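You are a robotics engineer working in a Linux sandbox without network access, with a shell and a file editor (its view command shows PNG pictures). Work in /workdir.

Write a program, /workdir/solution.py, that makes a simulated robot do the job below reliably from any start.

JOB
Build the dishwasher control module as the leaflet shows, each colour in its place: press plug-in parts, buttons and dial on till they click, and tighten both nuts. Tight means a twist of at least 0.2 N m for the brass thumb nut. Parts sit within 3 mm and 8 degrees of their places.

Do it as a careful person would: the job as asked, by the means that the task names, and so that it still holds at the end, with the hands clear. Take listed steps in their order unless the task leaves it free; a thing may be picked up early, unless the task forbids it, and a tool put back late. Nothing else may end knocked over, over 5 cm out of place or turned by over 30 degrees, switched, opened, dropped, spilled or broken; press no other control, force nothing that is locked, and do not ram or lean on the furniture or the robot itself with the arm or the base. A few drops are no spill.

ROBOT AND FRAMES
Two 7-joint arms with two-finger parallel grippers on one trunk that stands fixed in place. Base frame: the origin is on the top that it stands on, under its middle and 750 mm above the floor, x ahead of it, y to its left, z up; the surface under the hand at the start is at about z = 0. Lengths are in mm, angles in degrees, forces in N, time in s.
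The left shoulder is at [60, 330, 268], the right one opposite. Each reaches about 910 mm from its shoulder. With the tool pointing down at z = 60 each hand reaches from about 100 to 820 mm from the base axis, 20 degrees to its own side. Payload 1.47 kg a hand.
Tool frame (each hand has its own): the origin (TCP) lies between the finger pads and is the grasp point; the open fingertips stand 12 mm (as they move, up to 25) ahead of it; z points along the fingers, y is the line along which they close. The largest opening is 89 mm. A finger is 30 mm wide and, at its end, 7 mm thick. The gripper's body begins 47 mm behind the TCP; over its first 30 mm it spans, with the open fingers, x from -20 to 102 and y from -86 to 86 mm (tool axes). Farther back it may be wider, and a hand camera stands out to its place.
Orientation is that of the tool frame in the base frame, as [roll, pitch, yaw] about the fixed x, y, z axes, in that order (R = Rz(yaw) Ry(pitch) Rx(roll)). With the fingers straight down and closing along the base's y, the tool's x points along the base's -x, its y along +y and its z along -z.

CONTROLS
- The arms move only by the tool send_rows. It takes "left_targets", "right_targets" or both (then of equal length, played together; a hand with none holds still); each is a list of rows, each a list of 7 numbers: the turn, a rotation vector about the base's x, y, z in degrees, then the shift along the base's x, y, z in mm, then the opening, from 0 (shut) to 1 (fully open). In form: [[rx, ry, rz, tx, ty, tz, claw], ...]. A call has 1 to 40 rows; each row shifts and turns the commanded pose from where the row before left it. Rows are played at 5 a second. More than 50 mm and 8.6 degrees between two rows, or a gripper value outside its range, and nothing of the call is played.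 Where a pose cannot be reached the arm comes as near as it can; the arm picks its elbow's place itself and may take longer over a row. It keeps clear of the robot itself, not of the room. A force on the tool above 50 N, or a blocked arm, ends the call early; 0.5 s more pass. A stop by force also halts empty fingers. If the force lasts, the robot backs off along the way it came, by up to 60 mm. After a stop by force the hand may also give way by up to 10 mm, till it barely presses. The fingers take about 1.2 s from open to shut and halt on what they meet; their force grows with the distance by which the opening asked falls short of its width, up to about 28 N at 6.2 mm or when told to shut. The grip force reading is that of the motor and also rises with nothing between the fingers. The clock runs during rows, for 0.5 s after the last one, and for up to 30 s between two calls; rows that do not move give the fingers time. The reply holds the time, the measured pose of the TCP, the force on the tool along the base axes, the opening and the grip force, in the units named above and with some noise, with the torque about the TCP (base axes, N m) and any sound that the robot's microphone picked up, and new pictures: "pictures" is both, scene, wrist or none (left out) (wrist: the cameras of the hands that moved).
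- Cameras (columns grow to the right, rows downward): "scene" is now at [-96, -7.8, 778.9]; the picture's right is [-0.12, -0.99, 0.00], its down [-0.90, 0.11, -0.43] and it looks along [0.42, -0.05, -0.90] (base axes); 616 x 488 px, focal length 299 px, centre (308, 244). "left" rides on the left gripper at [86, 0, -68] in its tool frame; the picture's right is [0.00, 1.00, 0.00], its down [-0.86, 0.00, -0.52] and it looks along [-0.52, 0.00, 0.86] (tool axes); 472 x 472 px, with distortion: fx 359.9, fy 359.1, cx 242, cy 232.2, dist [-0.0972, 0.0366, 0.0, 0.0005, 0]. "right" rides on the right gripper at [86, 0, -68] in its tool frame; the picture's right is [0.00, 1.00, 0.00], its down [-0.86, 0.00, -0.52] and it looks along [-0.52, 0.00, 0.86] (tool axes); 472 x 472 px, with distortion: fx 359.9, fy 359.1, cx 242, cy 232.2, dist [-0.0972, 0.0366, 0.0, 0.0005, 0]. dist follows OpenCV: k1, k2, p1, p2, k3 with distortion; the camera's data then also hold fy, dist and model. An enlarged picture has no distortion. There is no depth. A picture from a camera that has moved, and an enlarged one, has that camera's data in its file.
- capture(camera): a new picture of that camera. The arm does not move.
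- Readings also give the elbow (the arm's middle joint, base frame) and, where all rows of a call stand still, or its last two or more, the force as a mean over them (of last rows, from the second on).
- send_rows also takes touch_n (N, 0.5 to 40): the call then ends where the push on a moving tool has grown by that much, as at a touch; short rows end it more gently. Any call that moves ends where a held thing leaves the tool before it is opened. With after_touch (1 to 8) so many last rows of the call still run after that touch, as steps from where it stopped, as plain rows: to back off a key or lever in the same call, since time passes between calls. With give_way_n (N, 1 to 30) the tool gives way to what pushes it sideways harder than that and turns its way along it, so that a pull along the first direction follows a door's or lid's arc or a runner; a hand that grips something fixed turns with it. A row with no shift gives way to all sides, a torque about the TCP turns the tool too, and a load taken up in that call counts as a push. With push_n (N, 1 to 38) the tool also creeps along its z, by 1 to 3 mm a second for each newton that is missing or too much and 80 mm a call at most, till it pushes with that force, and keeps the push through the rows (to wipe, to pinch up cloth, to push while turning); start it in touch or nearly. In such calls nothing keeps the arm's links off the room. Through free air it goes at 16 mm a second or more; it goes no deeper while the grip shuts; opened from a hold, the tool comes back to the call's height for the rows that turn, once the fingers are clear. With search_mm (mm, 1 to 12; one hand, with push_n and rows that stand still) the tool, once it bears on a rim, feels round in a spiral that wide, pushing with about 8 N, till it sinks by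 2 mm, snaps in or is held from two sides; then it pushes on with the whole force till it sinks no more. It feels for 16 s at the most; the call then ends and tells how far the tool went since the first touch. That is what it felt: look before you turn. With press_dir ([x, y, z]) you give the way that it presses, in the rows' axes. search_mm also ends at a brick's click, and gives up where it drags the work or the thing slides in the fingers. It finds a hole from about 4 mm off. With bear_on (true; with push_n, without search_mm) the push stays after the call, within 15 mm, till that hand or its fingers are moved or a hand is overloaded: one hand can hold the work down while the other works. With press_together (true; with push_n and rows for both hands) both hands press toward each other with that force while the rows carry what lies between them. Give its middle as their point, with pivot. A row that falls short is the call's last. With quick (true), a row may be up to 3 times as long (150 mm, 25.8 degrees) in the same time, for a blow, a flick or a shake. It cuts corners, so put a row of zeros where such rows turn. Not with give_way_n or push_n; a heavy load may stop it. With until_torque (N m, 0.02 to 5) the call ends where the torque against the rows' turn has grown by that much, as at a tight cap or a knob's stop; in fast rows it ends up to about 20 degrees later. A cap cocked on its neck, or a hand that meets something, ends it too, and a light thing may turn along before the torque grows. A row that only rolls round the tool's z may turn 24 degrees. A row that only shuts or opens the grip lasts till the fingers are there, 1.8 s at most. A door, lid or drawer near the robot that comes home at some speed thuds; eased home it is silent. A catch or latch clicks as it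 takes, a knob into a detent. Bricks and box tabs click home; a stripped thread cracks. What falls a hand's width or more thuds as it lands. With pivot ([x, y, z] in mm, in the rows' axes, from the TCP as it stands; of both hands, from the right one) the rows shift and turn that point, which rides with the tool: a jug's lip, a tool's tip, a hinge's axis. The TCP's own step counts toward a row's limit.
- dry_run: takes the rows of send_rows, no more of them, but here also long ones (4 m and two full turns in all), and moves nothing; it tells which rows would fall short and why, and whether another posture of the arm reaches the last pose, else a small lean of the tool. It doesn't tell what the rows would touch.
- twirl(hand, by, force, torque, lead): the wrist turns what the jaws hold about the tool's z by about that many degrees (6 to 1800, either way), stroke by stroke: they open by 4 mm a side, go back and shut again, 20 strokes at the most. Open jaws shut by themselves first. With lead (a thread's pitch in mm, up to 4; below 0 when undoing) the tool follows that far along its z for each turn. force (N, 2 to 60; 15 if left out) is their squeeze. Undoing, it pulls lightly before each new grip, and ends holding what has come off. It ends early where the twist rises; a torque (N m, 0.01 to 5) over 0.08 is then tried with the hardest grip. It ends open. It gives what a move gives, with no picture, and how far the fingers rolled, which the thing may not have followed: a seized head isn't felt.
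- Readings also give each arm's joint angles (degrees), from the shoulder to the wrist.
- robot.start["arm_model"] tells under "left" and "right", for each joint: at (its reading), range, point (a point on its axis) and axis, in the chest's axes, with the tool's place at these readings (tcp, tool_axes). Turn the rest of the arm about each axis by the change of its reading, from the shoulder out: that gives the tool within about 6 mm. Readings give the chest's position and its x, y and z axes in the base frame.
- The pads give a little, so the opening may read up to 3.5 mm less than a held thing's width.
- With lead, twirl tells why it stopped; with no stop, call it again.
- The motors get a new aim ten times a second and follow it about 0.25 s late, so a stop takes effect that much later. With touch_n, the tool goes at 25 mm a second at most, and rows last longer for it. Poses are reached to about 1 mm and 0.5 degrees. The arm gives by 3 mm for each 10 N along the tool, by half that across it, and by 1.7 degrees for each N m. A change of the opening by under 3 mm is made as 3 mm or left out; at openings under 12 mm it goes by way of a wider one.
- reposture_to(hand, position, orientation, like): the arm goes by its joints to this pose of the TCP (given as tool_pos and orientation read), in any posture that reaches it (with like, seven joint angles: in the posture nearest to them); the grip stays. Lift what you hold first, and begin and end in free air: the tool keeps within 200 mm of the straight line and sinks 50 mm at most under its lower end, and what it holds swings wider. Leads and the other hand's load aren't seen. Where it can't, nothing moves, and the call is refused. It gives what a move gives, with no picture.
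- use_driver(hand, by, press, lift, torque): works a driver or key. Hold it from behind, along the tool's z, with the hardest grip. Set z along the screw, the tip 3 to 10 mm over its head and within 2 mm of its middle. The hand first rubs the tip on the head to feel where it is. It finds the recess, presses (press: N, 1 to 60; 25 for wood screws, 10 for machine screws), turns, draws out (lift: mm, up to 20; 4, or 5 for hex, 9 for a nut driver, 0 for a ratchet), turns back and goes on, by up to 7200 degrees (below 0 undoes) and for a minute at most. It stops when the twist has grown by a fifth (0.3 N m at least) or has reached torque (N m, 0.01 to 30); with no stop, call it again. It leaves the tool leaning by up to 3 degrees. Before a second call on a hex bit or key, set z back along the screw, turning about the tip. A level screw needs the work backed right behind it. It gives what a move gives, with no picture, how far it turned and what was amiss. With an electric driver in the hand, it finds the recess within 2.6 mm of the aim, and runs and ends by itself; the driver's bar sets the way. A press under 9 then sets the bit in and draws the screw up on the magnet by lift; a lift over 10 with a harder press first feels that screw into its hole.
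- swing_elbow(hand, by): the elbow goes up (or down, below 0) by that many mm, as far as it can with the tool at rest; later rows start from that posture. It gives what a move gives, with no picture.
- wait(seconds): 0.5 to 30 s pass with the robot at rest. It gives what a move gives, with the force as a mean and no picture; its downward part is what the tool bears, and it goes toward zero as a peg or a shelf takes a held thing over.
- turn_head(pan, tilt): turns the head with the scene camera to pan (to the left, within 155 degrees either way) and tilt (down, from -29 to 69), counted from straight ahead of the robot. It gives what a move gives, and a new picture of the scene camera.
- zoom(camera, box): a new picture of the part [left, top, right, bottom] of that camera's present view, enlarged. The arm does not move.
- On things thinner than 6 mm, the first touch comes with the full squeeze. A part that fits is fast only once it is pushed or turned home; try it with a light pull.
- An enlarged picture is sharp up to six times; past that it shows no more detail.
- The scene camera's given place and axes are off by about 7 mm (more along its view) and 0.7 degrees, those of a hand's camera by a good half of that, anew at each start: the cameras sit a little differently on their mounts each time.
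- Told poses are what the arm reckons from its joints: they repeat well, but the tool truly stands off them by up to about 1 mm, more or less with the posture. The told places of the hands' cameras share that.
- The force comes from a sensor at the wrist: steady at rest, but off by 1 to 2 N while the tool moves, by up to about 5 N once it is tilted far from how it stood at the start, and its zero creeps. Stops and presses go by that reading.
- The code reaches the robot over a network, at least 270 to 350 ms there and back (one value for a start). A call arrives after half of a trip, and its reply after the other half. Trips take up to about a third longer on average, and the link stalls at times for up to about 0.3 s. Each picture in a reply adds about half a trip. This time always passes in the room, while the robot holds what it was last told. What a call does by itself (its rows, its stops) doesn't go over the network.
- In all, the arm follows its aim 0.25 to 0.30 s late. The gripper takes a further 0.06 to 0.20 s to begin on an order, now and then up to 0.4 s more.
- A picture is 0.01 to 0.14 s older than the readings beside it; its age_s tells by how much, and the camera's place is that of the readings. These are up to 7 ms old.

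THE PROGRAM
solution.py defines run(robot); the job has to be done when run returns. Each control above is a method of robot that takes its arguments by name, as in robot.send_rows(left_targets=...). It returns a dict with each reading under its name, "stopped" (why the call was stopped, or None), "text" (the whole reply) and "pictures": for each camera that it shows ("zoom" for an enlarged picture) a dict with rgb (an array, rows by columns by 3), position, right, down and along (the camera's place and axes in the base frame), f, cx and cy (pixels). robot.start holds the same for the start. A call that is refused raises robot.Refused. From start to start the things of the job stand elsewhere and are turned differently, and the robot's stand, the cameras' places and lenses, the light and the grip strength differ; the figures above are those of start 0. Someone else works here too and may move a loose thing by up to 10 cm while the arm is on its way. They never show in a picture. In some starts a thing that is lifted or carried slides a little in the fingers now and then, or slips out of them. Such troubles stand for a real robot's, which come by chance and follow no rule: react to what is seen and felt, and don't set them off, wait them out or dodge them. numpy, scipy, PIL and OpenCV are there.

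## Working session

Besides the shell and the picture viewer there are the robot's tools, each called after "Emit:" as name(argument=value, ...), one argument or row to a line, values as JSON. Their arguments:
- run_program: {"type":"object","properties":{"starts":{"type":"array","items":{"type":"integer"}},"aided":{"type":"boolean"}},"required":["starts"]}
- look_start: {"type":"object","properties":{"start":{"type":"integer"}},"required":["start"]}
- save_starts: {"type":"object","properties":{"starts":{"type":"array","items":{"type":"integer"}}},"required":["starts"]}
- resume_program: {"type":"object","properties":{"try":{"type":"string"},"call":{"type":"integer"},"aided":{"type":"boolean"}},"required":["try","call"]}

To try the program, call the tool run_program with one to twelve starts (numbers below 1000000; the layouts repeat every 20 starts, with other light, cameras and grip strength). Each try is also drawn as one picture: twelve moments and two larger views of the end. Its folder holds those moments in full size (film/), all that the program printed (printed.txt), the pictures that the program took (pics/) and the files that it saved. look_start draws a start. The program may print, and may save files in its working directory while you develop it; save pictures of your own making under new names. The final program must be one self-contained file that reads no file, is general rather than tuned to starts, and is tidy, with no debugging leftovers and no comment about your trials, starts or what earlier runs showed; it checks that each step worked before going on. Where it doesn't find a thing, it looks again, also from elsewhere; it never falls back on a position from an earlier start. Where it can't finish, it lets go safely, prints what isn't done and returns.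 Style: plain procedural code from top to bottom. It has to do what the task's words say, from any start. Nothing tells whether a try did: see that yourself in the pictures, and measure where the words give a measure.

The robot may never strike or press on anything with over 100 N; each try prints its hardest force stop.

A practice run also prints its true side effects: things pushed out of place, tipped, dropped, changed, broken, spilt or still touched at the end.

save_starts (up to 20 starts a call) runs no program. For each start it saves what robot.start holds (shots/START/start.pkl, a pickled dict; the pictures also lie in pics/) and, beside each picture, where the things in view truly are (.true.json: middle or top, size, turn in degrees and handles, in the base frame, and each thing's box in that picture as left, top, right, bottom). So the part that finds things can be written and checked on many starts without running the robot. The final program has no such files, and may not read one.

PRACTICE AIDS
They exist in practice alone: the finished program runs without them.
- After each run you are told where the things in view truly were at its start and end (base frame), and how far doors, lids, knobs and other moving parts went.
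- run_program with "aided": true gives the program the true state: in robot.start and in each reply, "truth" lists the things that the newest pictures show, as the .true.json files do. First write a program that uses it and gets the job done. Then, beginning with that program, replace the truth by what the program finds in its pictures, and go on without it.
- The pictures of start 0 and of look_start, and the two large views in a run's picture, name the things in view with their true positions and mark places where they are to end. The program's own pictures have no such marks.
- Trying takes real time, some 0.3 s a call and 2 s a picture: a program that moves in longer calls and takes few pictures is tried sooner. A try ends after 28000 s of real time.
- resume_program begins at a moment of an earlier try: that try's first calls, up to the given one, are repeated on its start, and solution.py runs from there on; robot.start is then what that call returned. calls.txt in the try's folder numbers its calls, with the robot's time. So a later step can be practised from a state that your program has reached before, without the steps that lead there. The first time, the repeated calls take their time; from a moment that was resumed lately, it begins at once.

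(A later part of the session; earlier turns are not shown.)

```bash
cd /workdir; ls dev dev/sol; wc -l dev/sol/*; cat dev/build.py
```

```text
dev:
allt.py
base.py
build.py
cache
common0.py
e1.py
e10.py
e2.py
e3.py
e30.py
e4.py
e5.py
e6.py
e7.py
e8.py
e9.py
ed.py
fb.py
fh.py
fh2.py
fitlib.py
ld.py
lg.sh
mock.py
mounts.pkl
off.py
pb.pkl
pf.pkl
ph.pkl
ph2.pkl
s1.png
s2.png
sh.py
sheet.py
sol
sol_017
t1.py
t10.py
t11.py
t2.py
t20.py
t21.py
t21_0.pkl
t21_1.pkl
t21b.py
t22.py
t23.py
t3.py
t30.py
t31.py
t32.py
t33.py
t4.py
t5.py
t6.py
t7.py
t8.py
t9.py
tr.py

dev/sol:
a_model.py
b_vision.py
c_search.py
d_reach.py
e_move.py
f_stock.py
g_handle.py
h_fit.py
i_run.py
z_debug.py
  276 dev/sol/a_model.py
  258 dev/sol/b_vision.py
  314 dev/sol/c_search.py
  171 dev/sol/d_reach.py
  173 dev/sol/e_move.py
  195 dev/sol/f_stock.py
  261 dev/sol/g_handle.py
  192 dev/sol/h_fit.py
   77 dev/sol/i_run.py
   82 dev/sol/z_debug.py
 1999 total
import glob,sys
src='\n\n'.join(open(f).read() for f in sorted(glob.glob('/workdir/dev/sol/[a-y]_*.py')))
if 'final' not in sys.argv:
    src+=open('/workdir/dev/sol/z_debug.py').read()+''.join(a+'\n' for a in sys.argv[1:])
open('/workdir/solution.py','w').write(src)
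print(len(src.splitlines()),'lines; longest',max(map(len,src.split('# ---- dev only')[0].splitlines())))
```

```bash
cd /workdir/dev/sol; cat a_model.py b_vision.py
```

```text
"""Builds the dishwasher control module in the order of its leaflet.

Things are found with the hand cameras by fitting their edges. Lengths are in mm, angles in
degrees, and a pose is a 4 x 4 matrix in the base frame.
"""
from collections import Counter
from functools import lru_cache
from itertools import islice, product

import cv2
import numpy as np
from scipy.spatial.transform import Rotation


# ---------------------------------------------------------------------------------------------
# The kit
# ---------------------------------------------------------------------------------------------

def box(x, y, width, depth, low, high):
    """An upright block; with low equal to high, a flat rectangular mark."""
    return x, y, width, depth, low, high, False


def disc(x, y, radius, low, high):
    """An upright cylinder; with low equal to high, a flat round mark."""
    return x, y, 2 * radius, 2 * radius, low, high, True


# Small parts about their middles. "marked" is the end (1 top, -1 bottom) that bears a mark or a
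# hole, "bare" is how much of the lower end the fingers leave free.
PARTS = {
    "relay": dict(size=(20, 16, 22), marked=1, bare=8, solids=[box(0, 0, 19.7, 15.7, -10.8, 10.8)]),
    "fuse": dict(size=(12, 12, 18), marked=0, bare=8,
                 solids=[disc(0, 0, 6, -7.6, 8.3), disc(0, 0, 6, -6, -6), disc(0, 0, 5, -9, -7.6),
                         disc(0, 0, 3, 9.2, 9.2)]),
    "buzzer": dict(size=(18, 18, 17), marked=1, bare=8, solids=[disc(0, 0, 9, -8.2, 8.2)]),
    "display": dict(size=(46, 20, 22), marked=0, bare=8,
                    solids=[box(0, 0, 45.7, 19.7, -10.8, 10.8), box(0, 0, 42, 16, 11, 11)]),
    "plug": dict(size=(14, 12, 18), marked=1, bare=8, solids=[box(0, 0, 13.8, 11.8, -8.9, 8.9)]),
    "nut": dict(size=(26, 26, 15), marked=0, bare=3,
                solids=[disc(0, 0, 12.7, -2.5, 6.7), disc(0, 0, 3.2, 7.5, 7.5), disc(0, 0, 8, -7.5, -2.5)]),
    "cap": dict(size=(18, 18, 13), marked=-1, bare=3, solids=[disc(0, 0, 9, -6.2, 5.8)]),
    "dial": dict(size=(28, 28, 18), marked=-1, bare=3, solids=[disc(0, 0, 13.8, -8.7, 8.2)]),
}

# The leaflet's steps: a part's name, and where its foot is to stand in the housing's frame.
PLUG_INS = [("relay", -72, 42, 22), ("relay", -38, 42, 22), ("relay", -4, 42, 22),
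            ("fuse", -76, 0, 22), ("fuse", -46, 0, 22), ("buzzer", 48, 0, 22), ("display", 42, -42, 22),
            ("white plug", 32, 42, 22), ("blue plug", 58, 42, 22), ("yellow plug", 84, 42, 22)]
NUTS = [("nut", -108, 10, 50), ("nut", 108, 10, 50)]
KNOBS = [("blue cap", -90, -42, 50.5), ("white cap", -62, -42, 50.5), ("red cap", -34, -42, 50.5),
         ("green cap", -6, -42, 50.5), ("dial", 92, -42, 50.5)]
STEPS = [("board", 0, 0, 18), *PLUG_INS, ("fascia", 0, 0, 24), *NUTS, *KNOBS]

# Colour ranges: hue (degrees), saturation, brightness (0 to 255).
COLOURS = {
    "relay": ((10, 42), (.45, 1), (70, 255)), "fuse": ((-12, 26), (.35, 1), (35, 255)),
    "buzzer": ((-180, 180), (0, .5), (0, 105)), "display": ((-180, 180), (0, .3), (95, 255)),
    "nut": ((25, 62), (.3, 1), (50, 255)), "dial": ((-180, 180), (0, .35), (45, 255)),
    "white": ((-180, 180), (0, .28), (106, 255)), "blue": ((-165, -115), (.4, 1), (50, 255)),
    "yellow": ((44, 75), (.45, 1), (80, 255)), "red": ((-18, 14), (.55, 1), (60, 255)),
    "green": ((95, 170), (.35, 1), (45, 255)),
}


def socket(name, x, y):
    width, depth, _ = PARTS[name.split()[-1]]["size"]
    is_round = width == depth
    return [(x, y, width + 5.4 + .6 * is_round, depth + 5.4 + .6 * is_round, 2, 10, is_round)]


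# Large things about the middles of their undersides. Those that are carried have a "grip": where
# the fingertips go, with the heading of the camera beside them and the width between them.
STUDS = [(x, y) for _, x, y, _ in NUTS]
STEMS = [(x, y) for _, x, y, _ in KNOBS]
STUD_SOLIDS = [disc(x, y, 7, 6, 18) for x, y in STUDS] + [disc(x, y, 3, 18, 58) for x, y in STUDS]
LARGE = {
    "housing": dict(size=(280, 160), solids=(
        [box(0, 0, 280, 160, 0, 6)]
        + [box(0, y, 264, 2.8, 6, 24) for y in (-70.6, 70.6)]
        + [box(x, 0, 2.8, 144, 6, 24) for x in (-130.6, 130.6)]
        + [box(0, y, 200, 4, 6, 18) for y in (-42, 0, 42)] + STUD_SOLIDS)),
    "board": dict(size=(240, 120), grip=(0, 0, 10), heading=90, width=34, solids=(
        [box(0, 0, 240, 120, 0, 2), box(0, 0, 34, 20, 2, 25), box(0, 0, 18, 28, 2, 21)]
        + [solid for name, x, y, _ in PLUG_INS for solid in socket(name, x, y)]
        + [disc(x, y, 3.5, 2, 2) for x, y in STUDS] + [disc(80, y, 3.5, 2, 12) for y in (6, -8)]
        + [box(x, y, 12, 12, 2, 6.7) for x, y in STEMS] + [disc(x, y, 5, 6.7, 31.5) for x, y in STEMS]
        + [disc(x, y, 3, 31.5, 42 if x > 0 else 39) for x, y in STEMS])),
    "fascia": dict(size=(264, 144), grip=(0, 8, 29), heading=0, width=12, solids=(
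        [box(0, 0, 264, 144, 0, 26), box(0, 8, 95.5, 11.6, 34, 41), box(42, -42, 44, 18, 26, 26)]
        + [disc(x, y, 3.5, 26, 26) for x, y in STUDS] + [disc(x, y, 6.4, 26, 26) for x, y in STEMS])),
    "tray": dict(size=(280, 250), solids=(
        [box(0, 0, 280, 250, 0, 8)]
        + [box(0, y, 280, 5, 8, 11) for y in (-122.5, 122.5)]
        + [box(x, 0, 5, 250, 8, 11) for x in (-137.5, 137.5)])),
}
TRAY_TOP = 8
TRAY_RIM = 11
THREAD_PITCH = 1.0
THREAD_LENGTH = 6.0

# ---------------------------------------------------------------------------------------------
# The robot, and what the program knows as it goes
# ---------------------------------------------------------------------------------------------

HANDS = ("left", "right")
FULL_OPENING = 88.7
CAMERA_PLACE = np.array([86.4, 0, -67.5])
CAMERA_AXES = np.array([[0, 1, 0], [-.857, 0, -.5153], [-.5153, 0, .857]]).T

STATE = {}


class Setback(Exception):
    """A step went wrong in a way that looking again and retrying may mend."""


# ---------------------------------------------------------------------------------------------
# Geometry
# ---------------------------------------------------------------------------------------------

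UP = np.array([0, 0, 1.])


def turn(axis, angle):
    pose = np.eye(4)
    pose[:3, :3] = Rotation.from_euler(axis, angle, degrees=True).as_matrix()
    return pose


def shift(x, y, z):
    pose = np.eye(4)
    pose[:3, 3] = x, y, z
    return pose


def inverse(pose):
    return np.linalg.inv(pose)


def carry(pose, points):
    return np.asarray(points, float) @ pose[:3, :3].T + pose[:3, 3]


def nudged(pose, step, axes):
    """The pose shifted by step[:3] and turned about its own origin by step[3:], along these axes."""
    moved = pose.copy()
    moved[:3, :3] = Rotation.from_rotvec(axes @ step[3:], degrees=True).as_matrix() @ pose[:3, :3]
    moved[:3, 3] += axes @ step[:3]
    return moved


def wrap(angle):
    return (angle + 180) % 360 - 180


def heading(vector):
    return np.degrees(np.arctan2(vector[1], vector[0]))


def lean_of(pose):
    """The angle between a thing's own z and the vertical."""
    return np.degrees(np.arccos(np.clip(pose[2, 2], -1, 1)))


def raised(pose, height):
    return shift(0, 0, height) @ pose


def turn_between(pose, goal):
    """The rotation vector that turns a pose into the goal, or rows of them."""
    rotation = goal[..., :3, :3] @ np.swapaxes(pose[..., :3, :3], -1, -2)
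    return Rotation.from_matrix(rotation).as_rotvec(degrees=True)


def laid_flat(pose, z):
    return shift(*pose[:2, 3], z) @ turn("z", heading(pose[:3, 0]))


def apart(pose, other):
    return np.linalg.norm(pose[:3, 3] - other[:3, 3])


def alike(pose, other, distance, angle):
    return apart(pose, other) < distance and np.linalg.norm(turn_between(pose, other)) < angle


def pointing(azimuth, tilt=0):
    """The tool's attitude: fingers down, camera toward the azimuth, camera side raised by the tilt."""
    return turn("z", azimuth) @ turn("y", -tilt) @ turn("x", 180)


def azimuth_of(tool):
    return heading(tool[:3, 1]) + 90


def tilt_of(tool):
    return np.degrees(np.arctan2(tool[2, 0], -tool[2, 2]))


def tip_length(opening):
    """How far the fingertips stand ahead of the TCP."""
    return 25.4 - 9.5 * ((opening - 18) / 70.7) ** 2


def spec_of(name):
    """What is known of a kind of thing; the "unit" is the housing with all that has been fitted."""
    if name == "unit":
        return STATE["built"]
    return LARGE[name] if name in LARGE else PARTS[name.split()[-1]]


def is_small(name):
    return name.split()[-1] in PARTS


def is_round(name):
    return spec_of(name)["solids"][0][6]


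def extent(name, pose, direction):
    """How long a small part is in this direction."""
    size, along = spec_of(name)["size"], np.abs(np.asarray(direction) @ pose[:3, :3])
    return size[0] * np.hypot(*along[:2]) + size[2] * along[2] if is_round(name) else along @ size


def make_shape(solids, spacing):
    """Points and tangents along all edges of the solids."""
    points, tangents = [], []
    for x, y, width, depth, low, high, rounded in solids:
        ends = []
        corners = [(x + a * width / 2, y + b * depth / 2) for a, b in ((-1, -1), (1, -1), (1, 1), (-1, 1))]
        for z in {low, high}:
            if rounded:
                angles = np.linspace(0, 2 * np.pi, max(8, int(np.pi * width / spacing)), endpoint=False)
                cos, sin = np.cos(angles), np.sin(angles)
                points += list(np.c_[x + width / 2 * cos, y + width / 2 * sin, z + 0 * cos])
                tangents += list(np.c_[-sin, cos, 0 * cos])
            else:
                ends += [((*corners[k - 1], z), (*corners[k], z)) for k in range(4)]
        if not rounded:
            ends += [((*corner, low), (*corner, high)) for corner in corners]
        for start, end in np.array(ends, float):
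            length = np.linalg.norm(end - start)
            count = int(length / spacing) if length > 4.5 else 0
            points += [start + (end - start) * (k + 1) / (count + 1) for k in range(count)]
            tangents += [(end - start) / max(length, 1)] * count
    return dict(solids=np.array(solids, float), points=np.array(points), tangents=np.array(tangents),
                spacing=spacing)


def shape_of(name):
    spec = spec_of(name)
    if "shape" not in spec:
        spec["shape"] = make_shape(spec["solids"], 1.5 if is_small(name) else 5)
    return spec["shape"]


def hidden(points, eye, solids):
    """Which of the points the solids hide from the eye."""
    solids = solids[solids[:, 5] > solids[:, 4]]
    ray = (eye - points)[:, None] + 1e-9
    middle = np.c_[solids[:, :2], (solids[:, 4] + solids[:, 5]) / 2]
    half = np.c_[solids[:, 2:4], solids[:, 5] - solids[:, 4]] / 2 - .1
    offset = points[:, None] - middle
    first, second = (-half - offset) / ray, (half - offset) / ray
    enter, leave = np.minimum(first, second).max(2), np.maximum(first, second).min(2)
    a = (ray[..., :2] ** 2).sum(2)
    b = (ray[..., :2] * offset[..., :2]).sum(2)
    root = np.sqrt(np.maximum(b * b - a * ((offset[..., :2] ** 2).sum(2) - half[:, 0] ** 2), 0))
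    rounded = solids[:, 6] > 0
    enter = np.where(rounded, np.maximum(enter, (-b - root) / a), enter)
    leave = np.where(rounded, np.minimum(leave, (-b + root) / a), leave)
    return (leave > np.maximum(enter, 0)).any(1)


# ---------------------------------------------------------------------------------------------
# Pictures, and fitting shapes to them
# ---------------------------------------------------------------------------------------------

def tool_pose(hand):
    reading = STATE["reading"]
    return shift(*reading[hand + "_tool_pos"]) @ turn("xyz", reading[hand + "_orientation"])


def opening_of(hand):
    return STATE["reading"][hand + "_opening"]


def make_view(hand, picture):
    """A picture with its camera, the hand that took it, and the slopes of its colours."""
    told = shift(*picture["position"])
    axes = np.column_stack([picture["right"], picture["down"], picture["along"]])
    told[:3, :3] = Rotation.from_matrix(axes).as_matrix()
    rgb = np.asarray(picture["rgb"], np.float32)
    smooth = cv2.GaussianBlur(16 * np.sqrt(rgb), (0, 0), .7 if "dist" in picture else 1.3)
    slope_u = cv2.Sobel(smooth, cv2.CV_32F, 1, 0, scale=1 / 8)
    slope_v = cv2.Sobel(smooth, cv2.CV_32F, 0, 1, scale=1 / 8)
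    grain = np.percentile(np.sqrt((slope_u ** 2 + slope_v ** 2).sum(2)), 30)
    return dict(hand=hand, told=told, tool=tool_pose(hand), opening=opening_of(hand), screens=[], rgb=rgb,
                focal=np.array([picture["f"], picture.get("fy", picture["f"])]),
                centre=np.array([picture["cx"], picture["cy"]]) - .5,
                dist=np.array(picture.get("dist", np.zeros(5)), float),
                slope_u=slope_u, slope_v=slope_v, faint=.5 + 2.5 * grain, maps={})


def eye_of(view):
    return view["told"] @ STATE["mount"][view["hand"]]


def project(view, points):
    eye = eye_of(view)
    local = (np.asarray(points, float) - eye[:3, 3]) @ eye[:3, :3]
    flat = np.clip(local[..., :2] / np.maximum(local[..., 2:], 1), -2, 2)
    square = (flat ** 2).sum(-1, keepdims=True)
    stretch = 1 + view["dist"][0] * square + view["dist"][1] * square ** 2
    return view["centre"] + view["focal"] * flat * stretch


def on_level(view, pixel, z):
    """The point at height z that this pixel shows."""
    eye = eye_of(view)
    bent = (np.asarray(pixel, float) - view["centre"]) / view["focal"]
    flat = bent
    for _ in range(5):
        square = flat @ flat
        flat = bent / (1 + view["dist"][0] * square + view["dist"][1] * square ** 2)
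    ray = eye[:3, :3] @ np.r_[flat, 1]
    return eye[:3, 3] + ray * (z - eye[2, 3]) / ray[2]


def pixels_per_mm(view, point):
    eye = eye_of(view)
    return view["focal"][0] / max((point - eye[:3, 3]) @ eye[:3, 2], 50)


def sample(image, pixels):
    pixels = np.asarray(pixels, np.float32)
    grid = pixels.reshape(len(pixels), -1, 2)
    values = cv2.remap(image, grid, None, cv2.INTER_LINEAR, borderMode=cv2.BORDER_REPLICATE)
    return values.reshape(pixels.shape[:-1] + image.shape[2:])


def in_sight(view, points, border=3):
    """Which of the points lie in the picture and not behind the gripper."""
    pixels = project(view, points)
    inside = ((pixels > border) & (pixels < len(view["rgb"]) - 1 - border)).all(1)
    half, tip = view["opening"] / 2, tip_length(view["opening"])
    gripper = [box(0, 0, 56, 190, -100, -45), *view["screens"]]
    for side in (-1, 1):
        gripper += [box(0, side * (half + 6.5), 31, 12, -20, tip + 1),
                    box(0, side * (half + 18), 40, 36, -60, tip - 34)]
    to_tool = inverse(view["tool"])
    eye = carry(to_tool, eye_of(view)[:3, 3])
    inside[inside] = ~hidden(carry(to_tool, np.asarray(points)[inside]), eye, np.array(gripper, float))
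    return inside


def visible_edges(view, shape, pose):
    """The shape's edge points that the view shows, and their normals in the picture."""
    eye = carry(inverse(pose), eye_of(view)[:3, 3])
    points, tangents = [shape["points"]], [shape["tangents"]]
    for x, y, width, _, low, high, rounded in shape["solids"]:
        if rounded and high - low > 2 * shape["spacing"]:
            heights = np.arange(low + shape["spacing"], high - 1, shape["spacing"])
            toward = np.arctan2(eye[1] - y, eye[0] - x)
            spread = np.arccos(min(1, width / 2 / (np.hypot(eye[0] - x, eye[1] - y) + 1e-6)))
            for angle in (toward - spread, toward + spread):
                foot = x + width / 2 * np.cos(angle), y + width / 2 * np.sin(angle), 0
                points.append(np.outer(heights, (0, 0, 1)) + foot)
                tangents.append(np.tile((0, 0, 1), (len(heights), 1)))
    points, tangents = np.vstack(points), np.vstack(tangents)
    seen = in_sight(view, carry(pose, points))
    seen[seen] = ~hidden(points[seen], eye, shape["solids"])
    points, tangents = points[seen], tangents[seen]
    along = project(view, carry(pose, points + .1 * tangents)) - project(view, carry(pose, points))
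    return points, along[:, ::-1] * (-1, 1) / (np.linalg.norm(along, axis=1, keepdims=True) + 1e-9)


def edge_strength(view, across, along):
    """From 0 to 1: how clearly the colour changes across an edge rather than along it."""
    excess = np.maximum(np.sqrt((across ** 2).sum(-1)) - np.sqrt((along ** 2).sum(-1)), 0)
    return excess / (excess + view["faint"])


def edge_maps(view, blur):
    """Edge strength for eight directions, spread over so many pixels."""
    if blur not in view["maps"]:
        maps = []
        for angle in np.arange(8) * np.pi / 8:
            cos, sin = float(np.cos(angle)), float(np.sin(angle))
            strength = edge_strength(view, cos * view["slope_u"] + sin * view["slope_v"],
                                     cos * view["slope_v"] - sin * view["slope_u"])
            spread = cv2.GaussianBlur(cv2.dilate(strength, np.ones((blur, blur))), (0, 0), blur / 3)
            maps.append(np.pad(spread[1:-1, 1:-1], 1, constant_values=.1))
        view["maps"][blur] = np.array(maps)
    return view["maps"][blur]


def likely_placings(view, shape, guesses, span, step, axes):
    """Slides each guess over a grid along two axes; gives the poses that meet most edges, best first."""
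    line = np.arange(-span, span + step / 2, step)
    grid = np.stack(np.meshgrid(line, line), -1).reshape(-1, 2).astype(np.float32)
    maps = edge_maps(view, 1 + 2 * int(step * pixels_per_mm(view, guesses[0][:3, 3]) / 2))
    found = []
    for guess in guesses:
        points, normals = visible_edges(view, shape, guess)
        if len(points) < 20:
            continue
        every = 1 + len(points) // 300
        points, normals = carry(guess, points[::every]), normals[::every]
        pixels = project(view, points)
        drift = np.array([(project(view, points + axis) - pixels).ravel() for axis in axes], np.float32)
        places = (pixels + .5).astype(np.float32) + (grid @ drift).reshape(len(grid), -1, 2)
        places = places.astype(int).clip(0, maps.shape[1] - 1)
        bins = np.round(np.arctan2(normals[:, 1], normals[:, 0]) / np.pi * 8).astype(int) % 8
        scores = maps[bins, places[..., 1], places[..., 0]].mean(1)
        peaks = np.flatnonzero(scores == cv2.dilate(scores.reshape(len(line), -1), np.ones((3, 3))).ravel())
        found += [(scores[k], shift(*(grid[k] @ axes)) @ guess) for k in peaks[np.argsort(-scores[peaks])][:4]]
    return [pose for _, pose in sorted(found, key=lambda entry: -entry[0])]


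def match_edges(view, shape, pose, reach):
    """Pairs the shape's visible edge points with the picture's edges within reach (mm) of them."""
    points, normals = visible_edges(view, shape, pose)
    if len(points) < 20:
        return None
    scale = pixels_per_mm(view, carry(pose, points.mean(0)))
    reach = max(reach * scale, 1.5)
    offsets = np.linspace(-reach - 1, reach + 1, 2 * int(2 * reach + 2) + 1)
    pixels = project(view, carry(pose, points))
    line = pixels[:, None] + offsets[:, None] * normals[:, None]
    slope_u, slope_v = sample(view["slope_u"], line), sample(view["slope_v"], line)
    cos, sin = normals[:, :1, None], normals[:, 1:, None]
    across, along = cos * slope_u + sin * slope_v, cos * slope_v - sin * slope_u
    steep, strength = np.linalg.norm(across, axis=2), edge_strength(view, across, along)[:, 1:-1]
    before, here, after = steep[:, :-2], steep[:, 1:-1], steep[:, 2:]
    merit = (here >= before) & (here > after)
    merit = merit * strength * np.sqrt(here) * np.exp(-(offsets[1:-1] / reach) ** 2)
    pick = np.arange(len(points)), merit.argmax(1)
    between = .5 * (before - after)[pick] / np.minimum((before - 2 * here + after)[pick], -1e-6)
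    miss = offsets[1:-1][pick[1]] + between.clip(-1, 1) * (offsets[1] - offsets[0])
    return dict(points=points, normals=normals, pixels=pixels + miss[:, None] * normals, miss=miss,
                strength=strength[pick] * (merit[pick] > 0), reach=reach, scale=scale)


def edge_equations(view, pose, pairs):
    """The weighted misses of paired edges, the points, and how moving a point changes its miss."""
    points = carry(pose, pairs["points"])
    pixels = project(view, points)
    miss = ((pairs["pixels"] - pixels) * pairs["normals"]).sum(1)
    slope = np.stack([((project(view, points + .1 * axis) - pixels) * pairs["normals"]).sum(1) / .1
                      for axis in np.eye(3)], 1)
    weight = pairs["strength"] / np.sqrt(1 + (3 * miss / pairs["reach"]) ** 2) / 2
    return miss * weight, points, slope * weight[:, None]


def motion_columns(points, slope, origin, axes):
    return np.c_[slope @ axes, np.radians(np.cross(points - origin, slope) @ axes)]


def agreement(pairs):
    """For each edge point, from 0 to 1: how clearly the picture shows it just where it belongs."""
    return pairs["strength"] * np.exp(-(pairs["miss"] / max(.6 * pairs["scale"], 1.2)) ** 2)


def fit_quality(pairs):
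    return 0 if pairs is None else agreement(pairs).mean()


def all_round_quality(view, shape, pose):
    """The quality of a fit, with its weakest side counting for half."""
    pairs = match_edges(view, shape, pose, .8)
    if pairs is None:
        return 0
    bearings, agreed = heading((pairs["pixels"] - project(view, pose[:3, 3])).T), agreement(pairs)
    sides = [agreed[np.abs(wrap(bearings - bearing)) < 45] for bearing in range(0, 360, 30)]
    return (agreed.mean() + min(side.mean() for side in sides if len(side))) / 2


def evidence(view, shape, pose, quality):
    """How strongly a fit speaks for a shape: long outlines count for more."""
    return (quality - .3) * np.sqrt(len(visible_edges(view, shape, pose)[0]))


def refine(view, shape, pose, slack, axes=np.eye(3), reaches=(1.6, 1.2, .8, .8), other_views=()):
    """Fits a nearly right pose, free by the slack in six directions; gives its quality and the pose."""
    views, slack, total = [view, *other_views], np.array(slack, float) + 1e-4, np.zeros(6)
    for reach in reaches:
        pairs = [match_edges(view, shape, pose, reach) for view in views]
        if not all(pairs):
            return 0, pose
        for _ in range(2):
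            equations = [edge_equations(view, pose, pair) for view, pair in zip(views, pairs)]
            miss, points, slope = map(np.concatenate, zip(*equations))
            columns = motion_columns(points, slope, pose[:3, 3], axes)
            step = np.linalg.solve(columns.T @ columns + np.diag(slack ** -2), columns.T @ miss - total / slack ** 2)
            pose, total = nudged(pose, step, axes), total + step
    return np.mean([fit_quality(match_edges(view, shape, pose, reaches[-1])) for view in views]), pose


def best_of(fits, otherwise):
    return max(fits, key=lambda fit: fit[0], default=(0, otherwise))


def fit_flat(view, shape, guess, span, angles=(0,), step=1., slack=(9, 9, 0, 0, 0, 5), tries=3):
    """Fits a shape that rests at a known height, within span of the guess and at one of these turns."""
    lifts = np.arange(-(slack[2] // 2), slack[2] // 2 + 1) * 2.5
    guesses = [nudged(guess, np.r_[0, 0, lift, 0, 0, angle], np.eye(3)) for angle in angles for lift in lifts]
    placings = likely_placings(view, shape, guesses, span, step, np.eye(3)[:2])[:tries]
    return best_of([refine(view, shape, pose, slack, reaches=(1.6 * step, 1.2, .8, .8)) for pose in placings], guess)


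def calibrate(hand, views, shape, poses):
    """Works out how a hand's camera sits on its mount from several views of one thing."""
    pairs = [match_edges(view, shape, pose, 1.2) for view, pose in zip(views, poses)]
    pose, total = laid_flat(poses[-1], 0), np.zeros(12)
    slack = np.array([30, 30, 1e-3, 1e-3, 1e-3, 10, 2.5, 2.5, 6, .35, .35, .35])
    for round_ in range(16):
        if round_ in (10, 13):
            pairs = [match_edges(view, shape, pose, 1.) for view in views]
        normal, pull = np.diag(slack ** -2), -total / slack ** 2
        for view, pair in zip(views, pairs):
            miss, points, slope = edge_equations(view, pose, dict(pair, reach=pair["reach"] + 30 * .5 ** round_))
            eye = eye_of(view)
            columns = np.c_[motion_columns(points, slope, pose[:3, 3], np.eye(3)),
                            -motion_columns(points, slope, eye[:3, 3], eye[:3, :3])]
            normal, pull = normal + columns.T @ columns, pull + columns.T @ miss
        step = np.linalg.solve(normal, pull)
        pose, total = nudged(pose, step[:6], np.eye(3)), total + step
        STATE["mount"][hand] = STATE["mount"][hand] @ nudged(np.eye(4), step[6:], np.eye(3))
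    return min(fit_quality(match_edges(view, shape, pose, .8)) for view in views), pose
```

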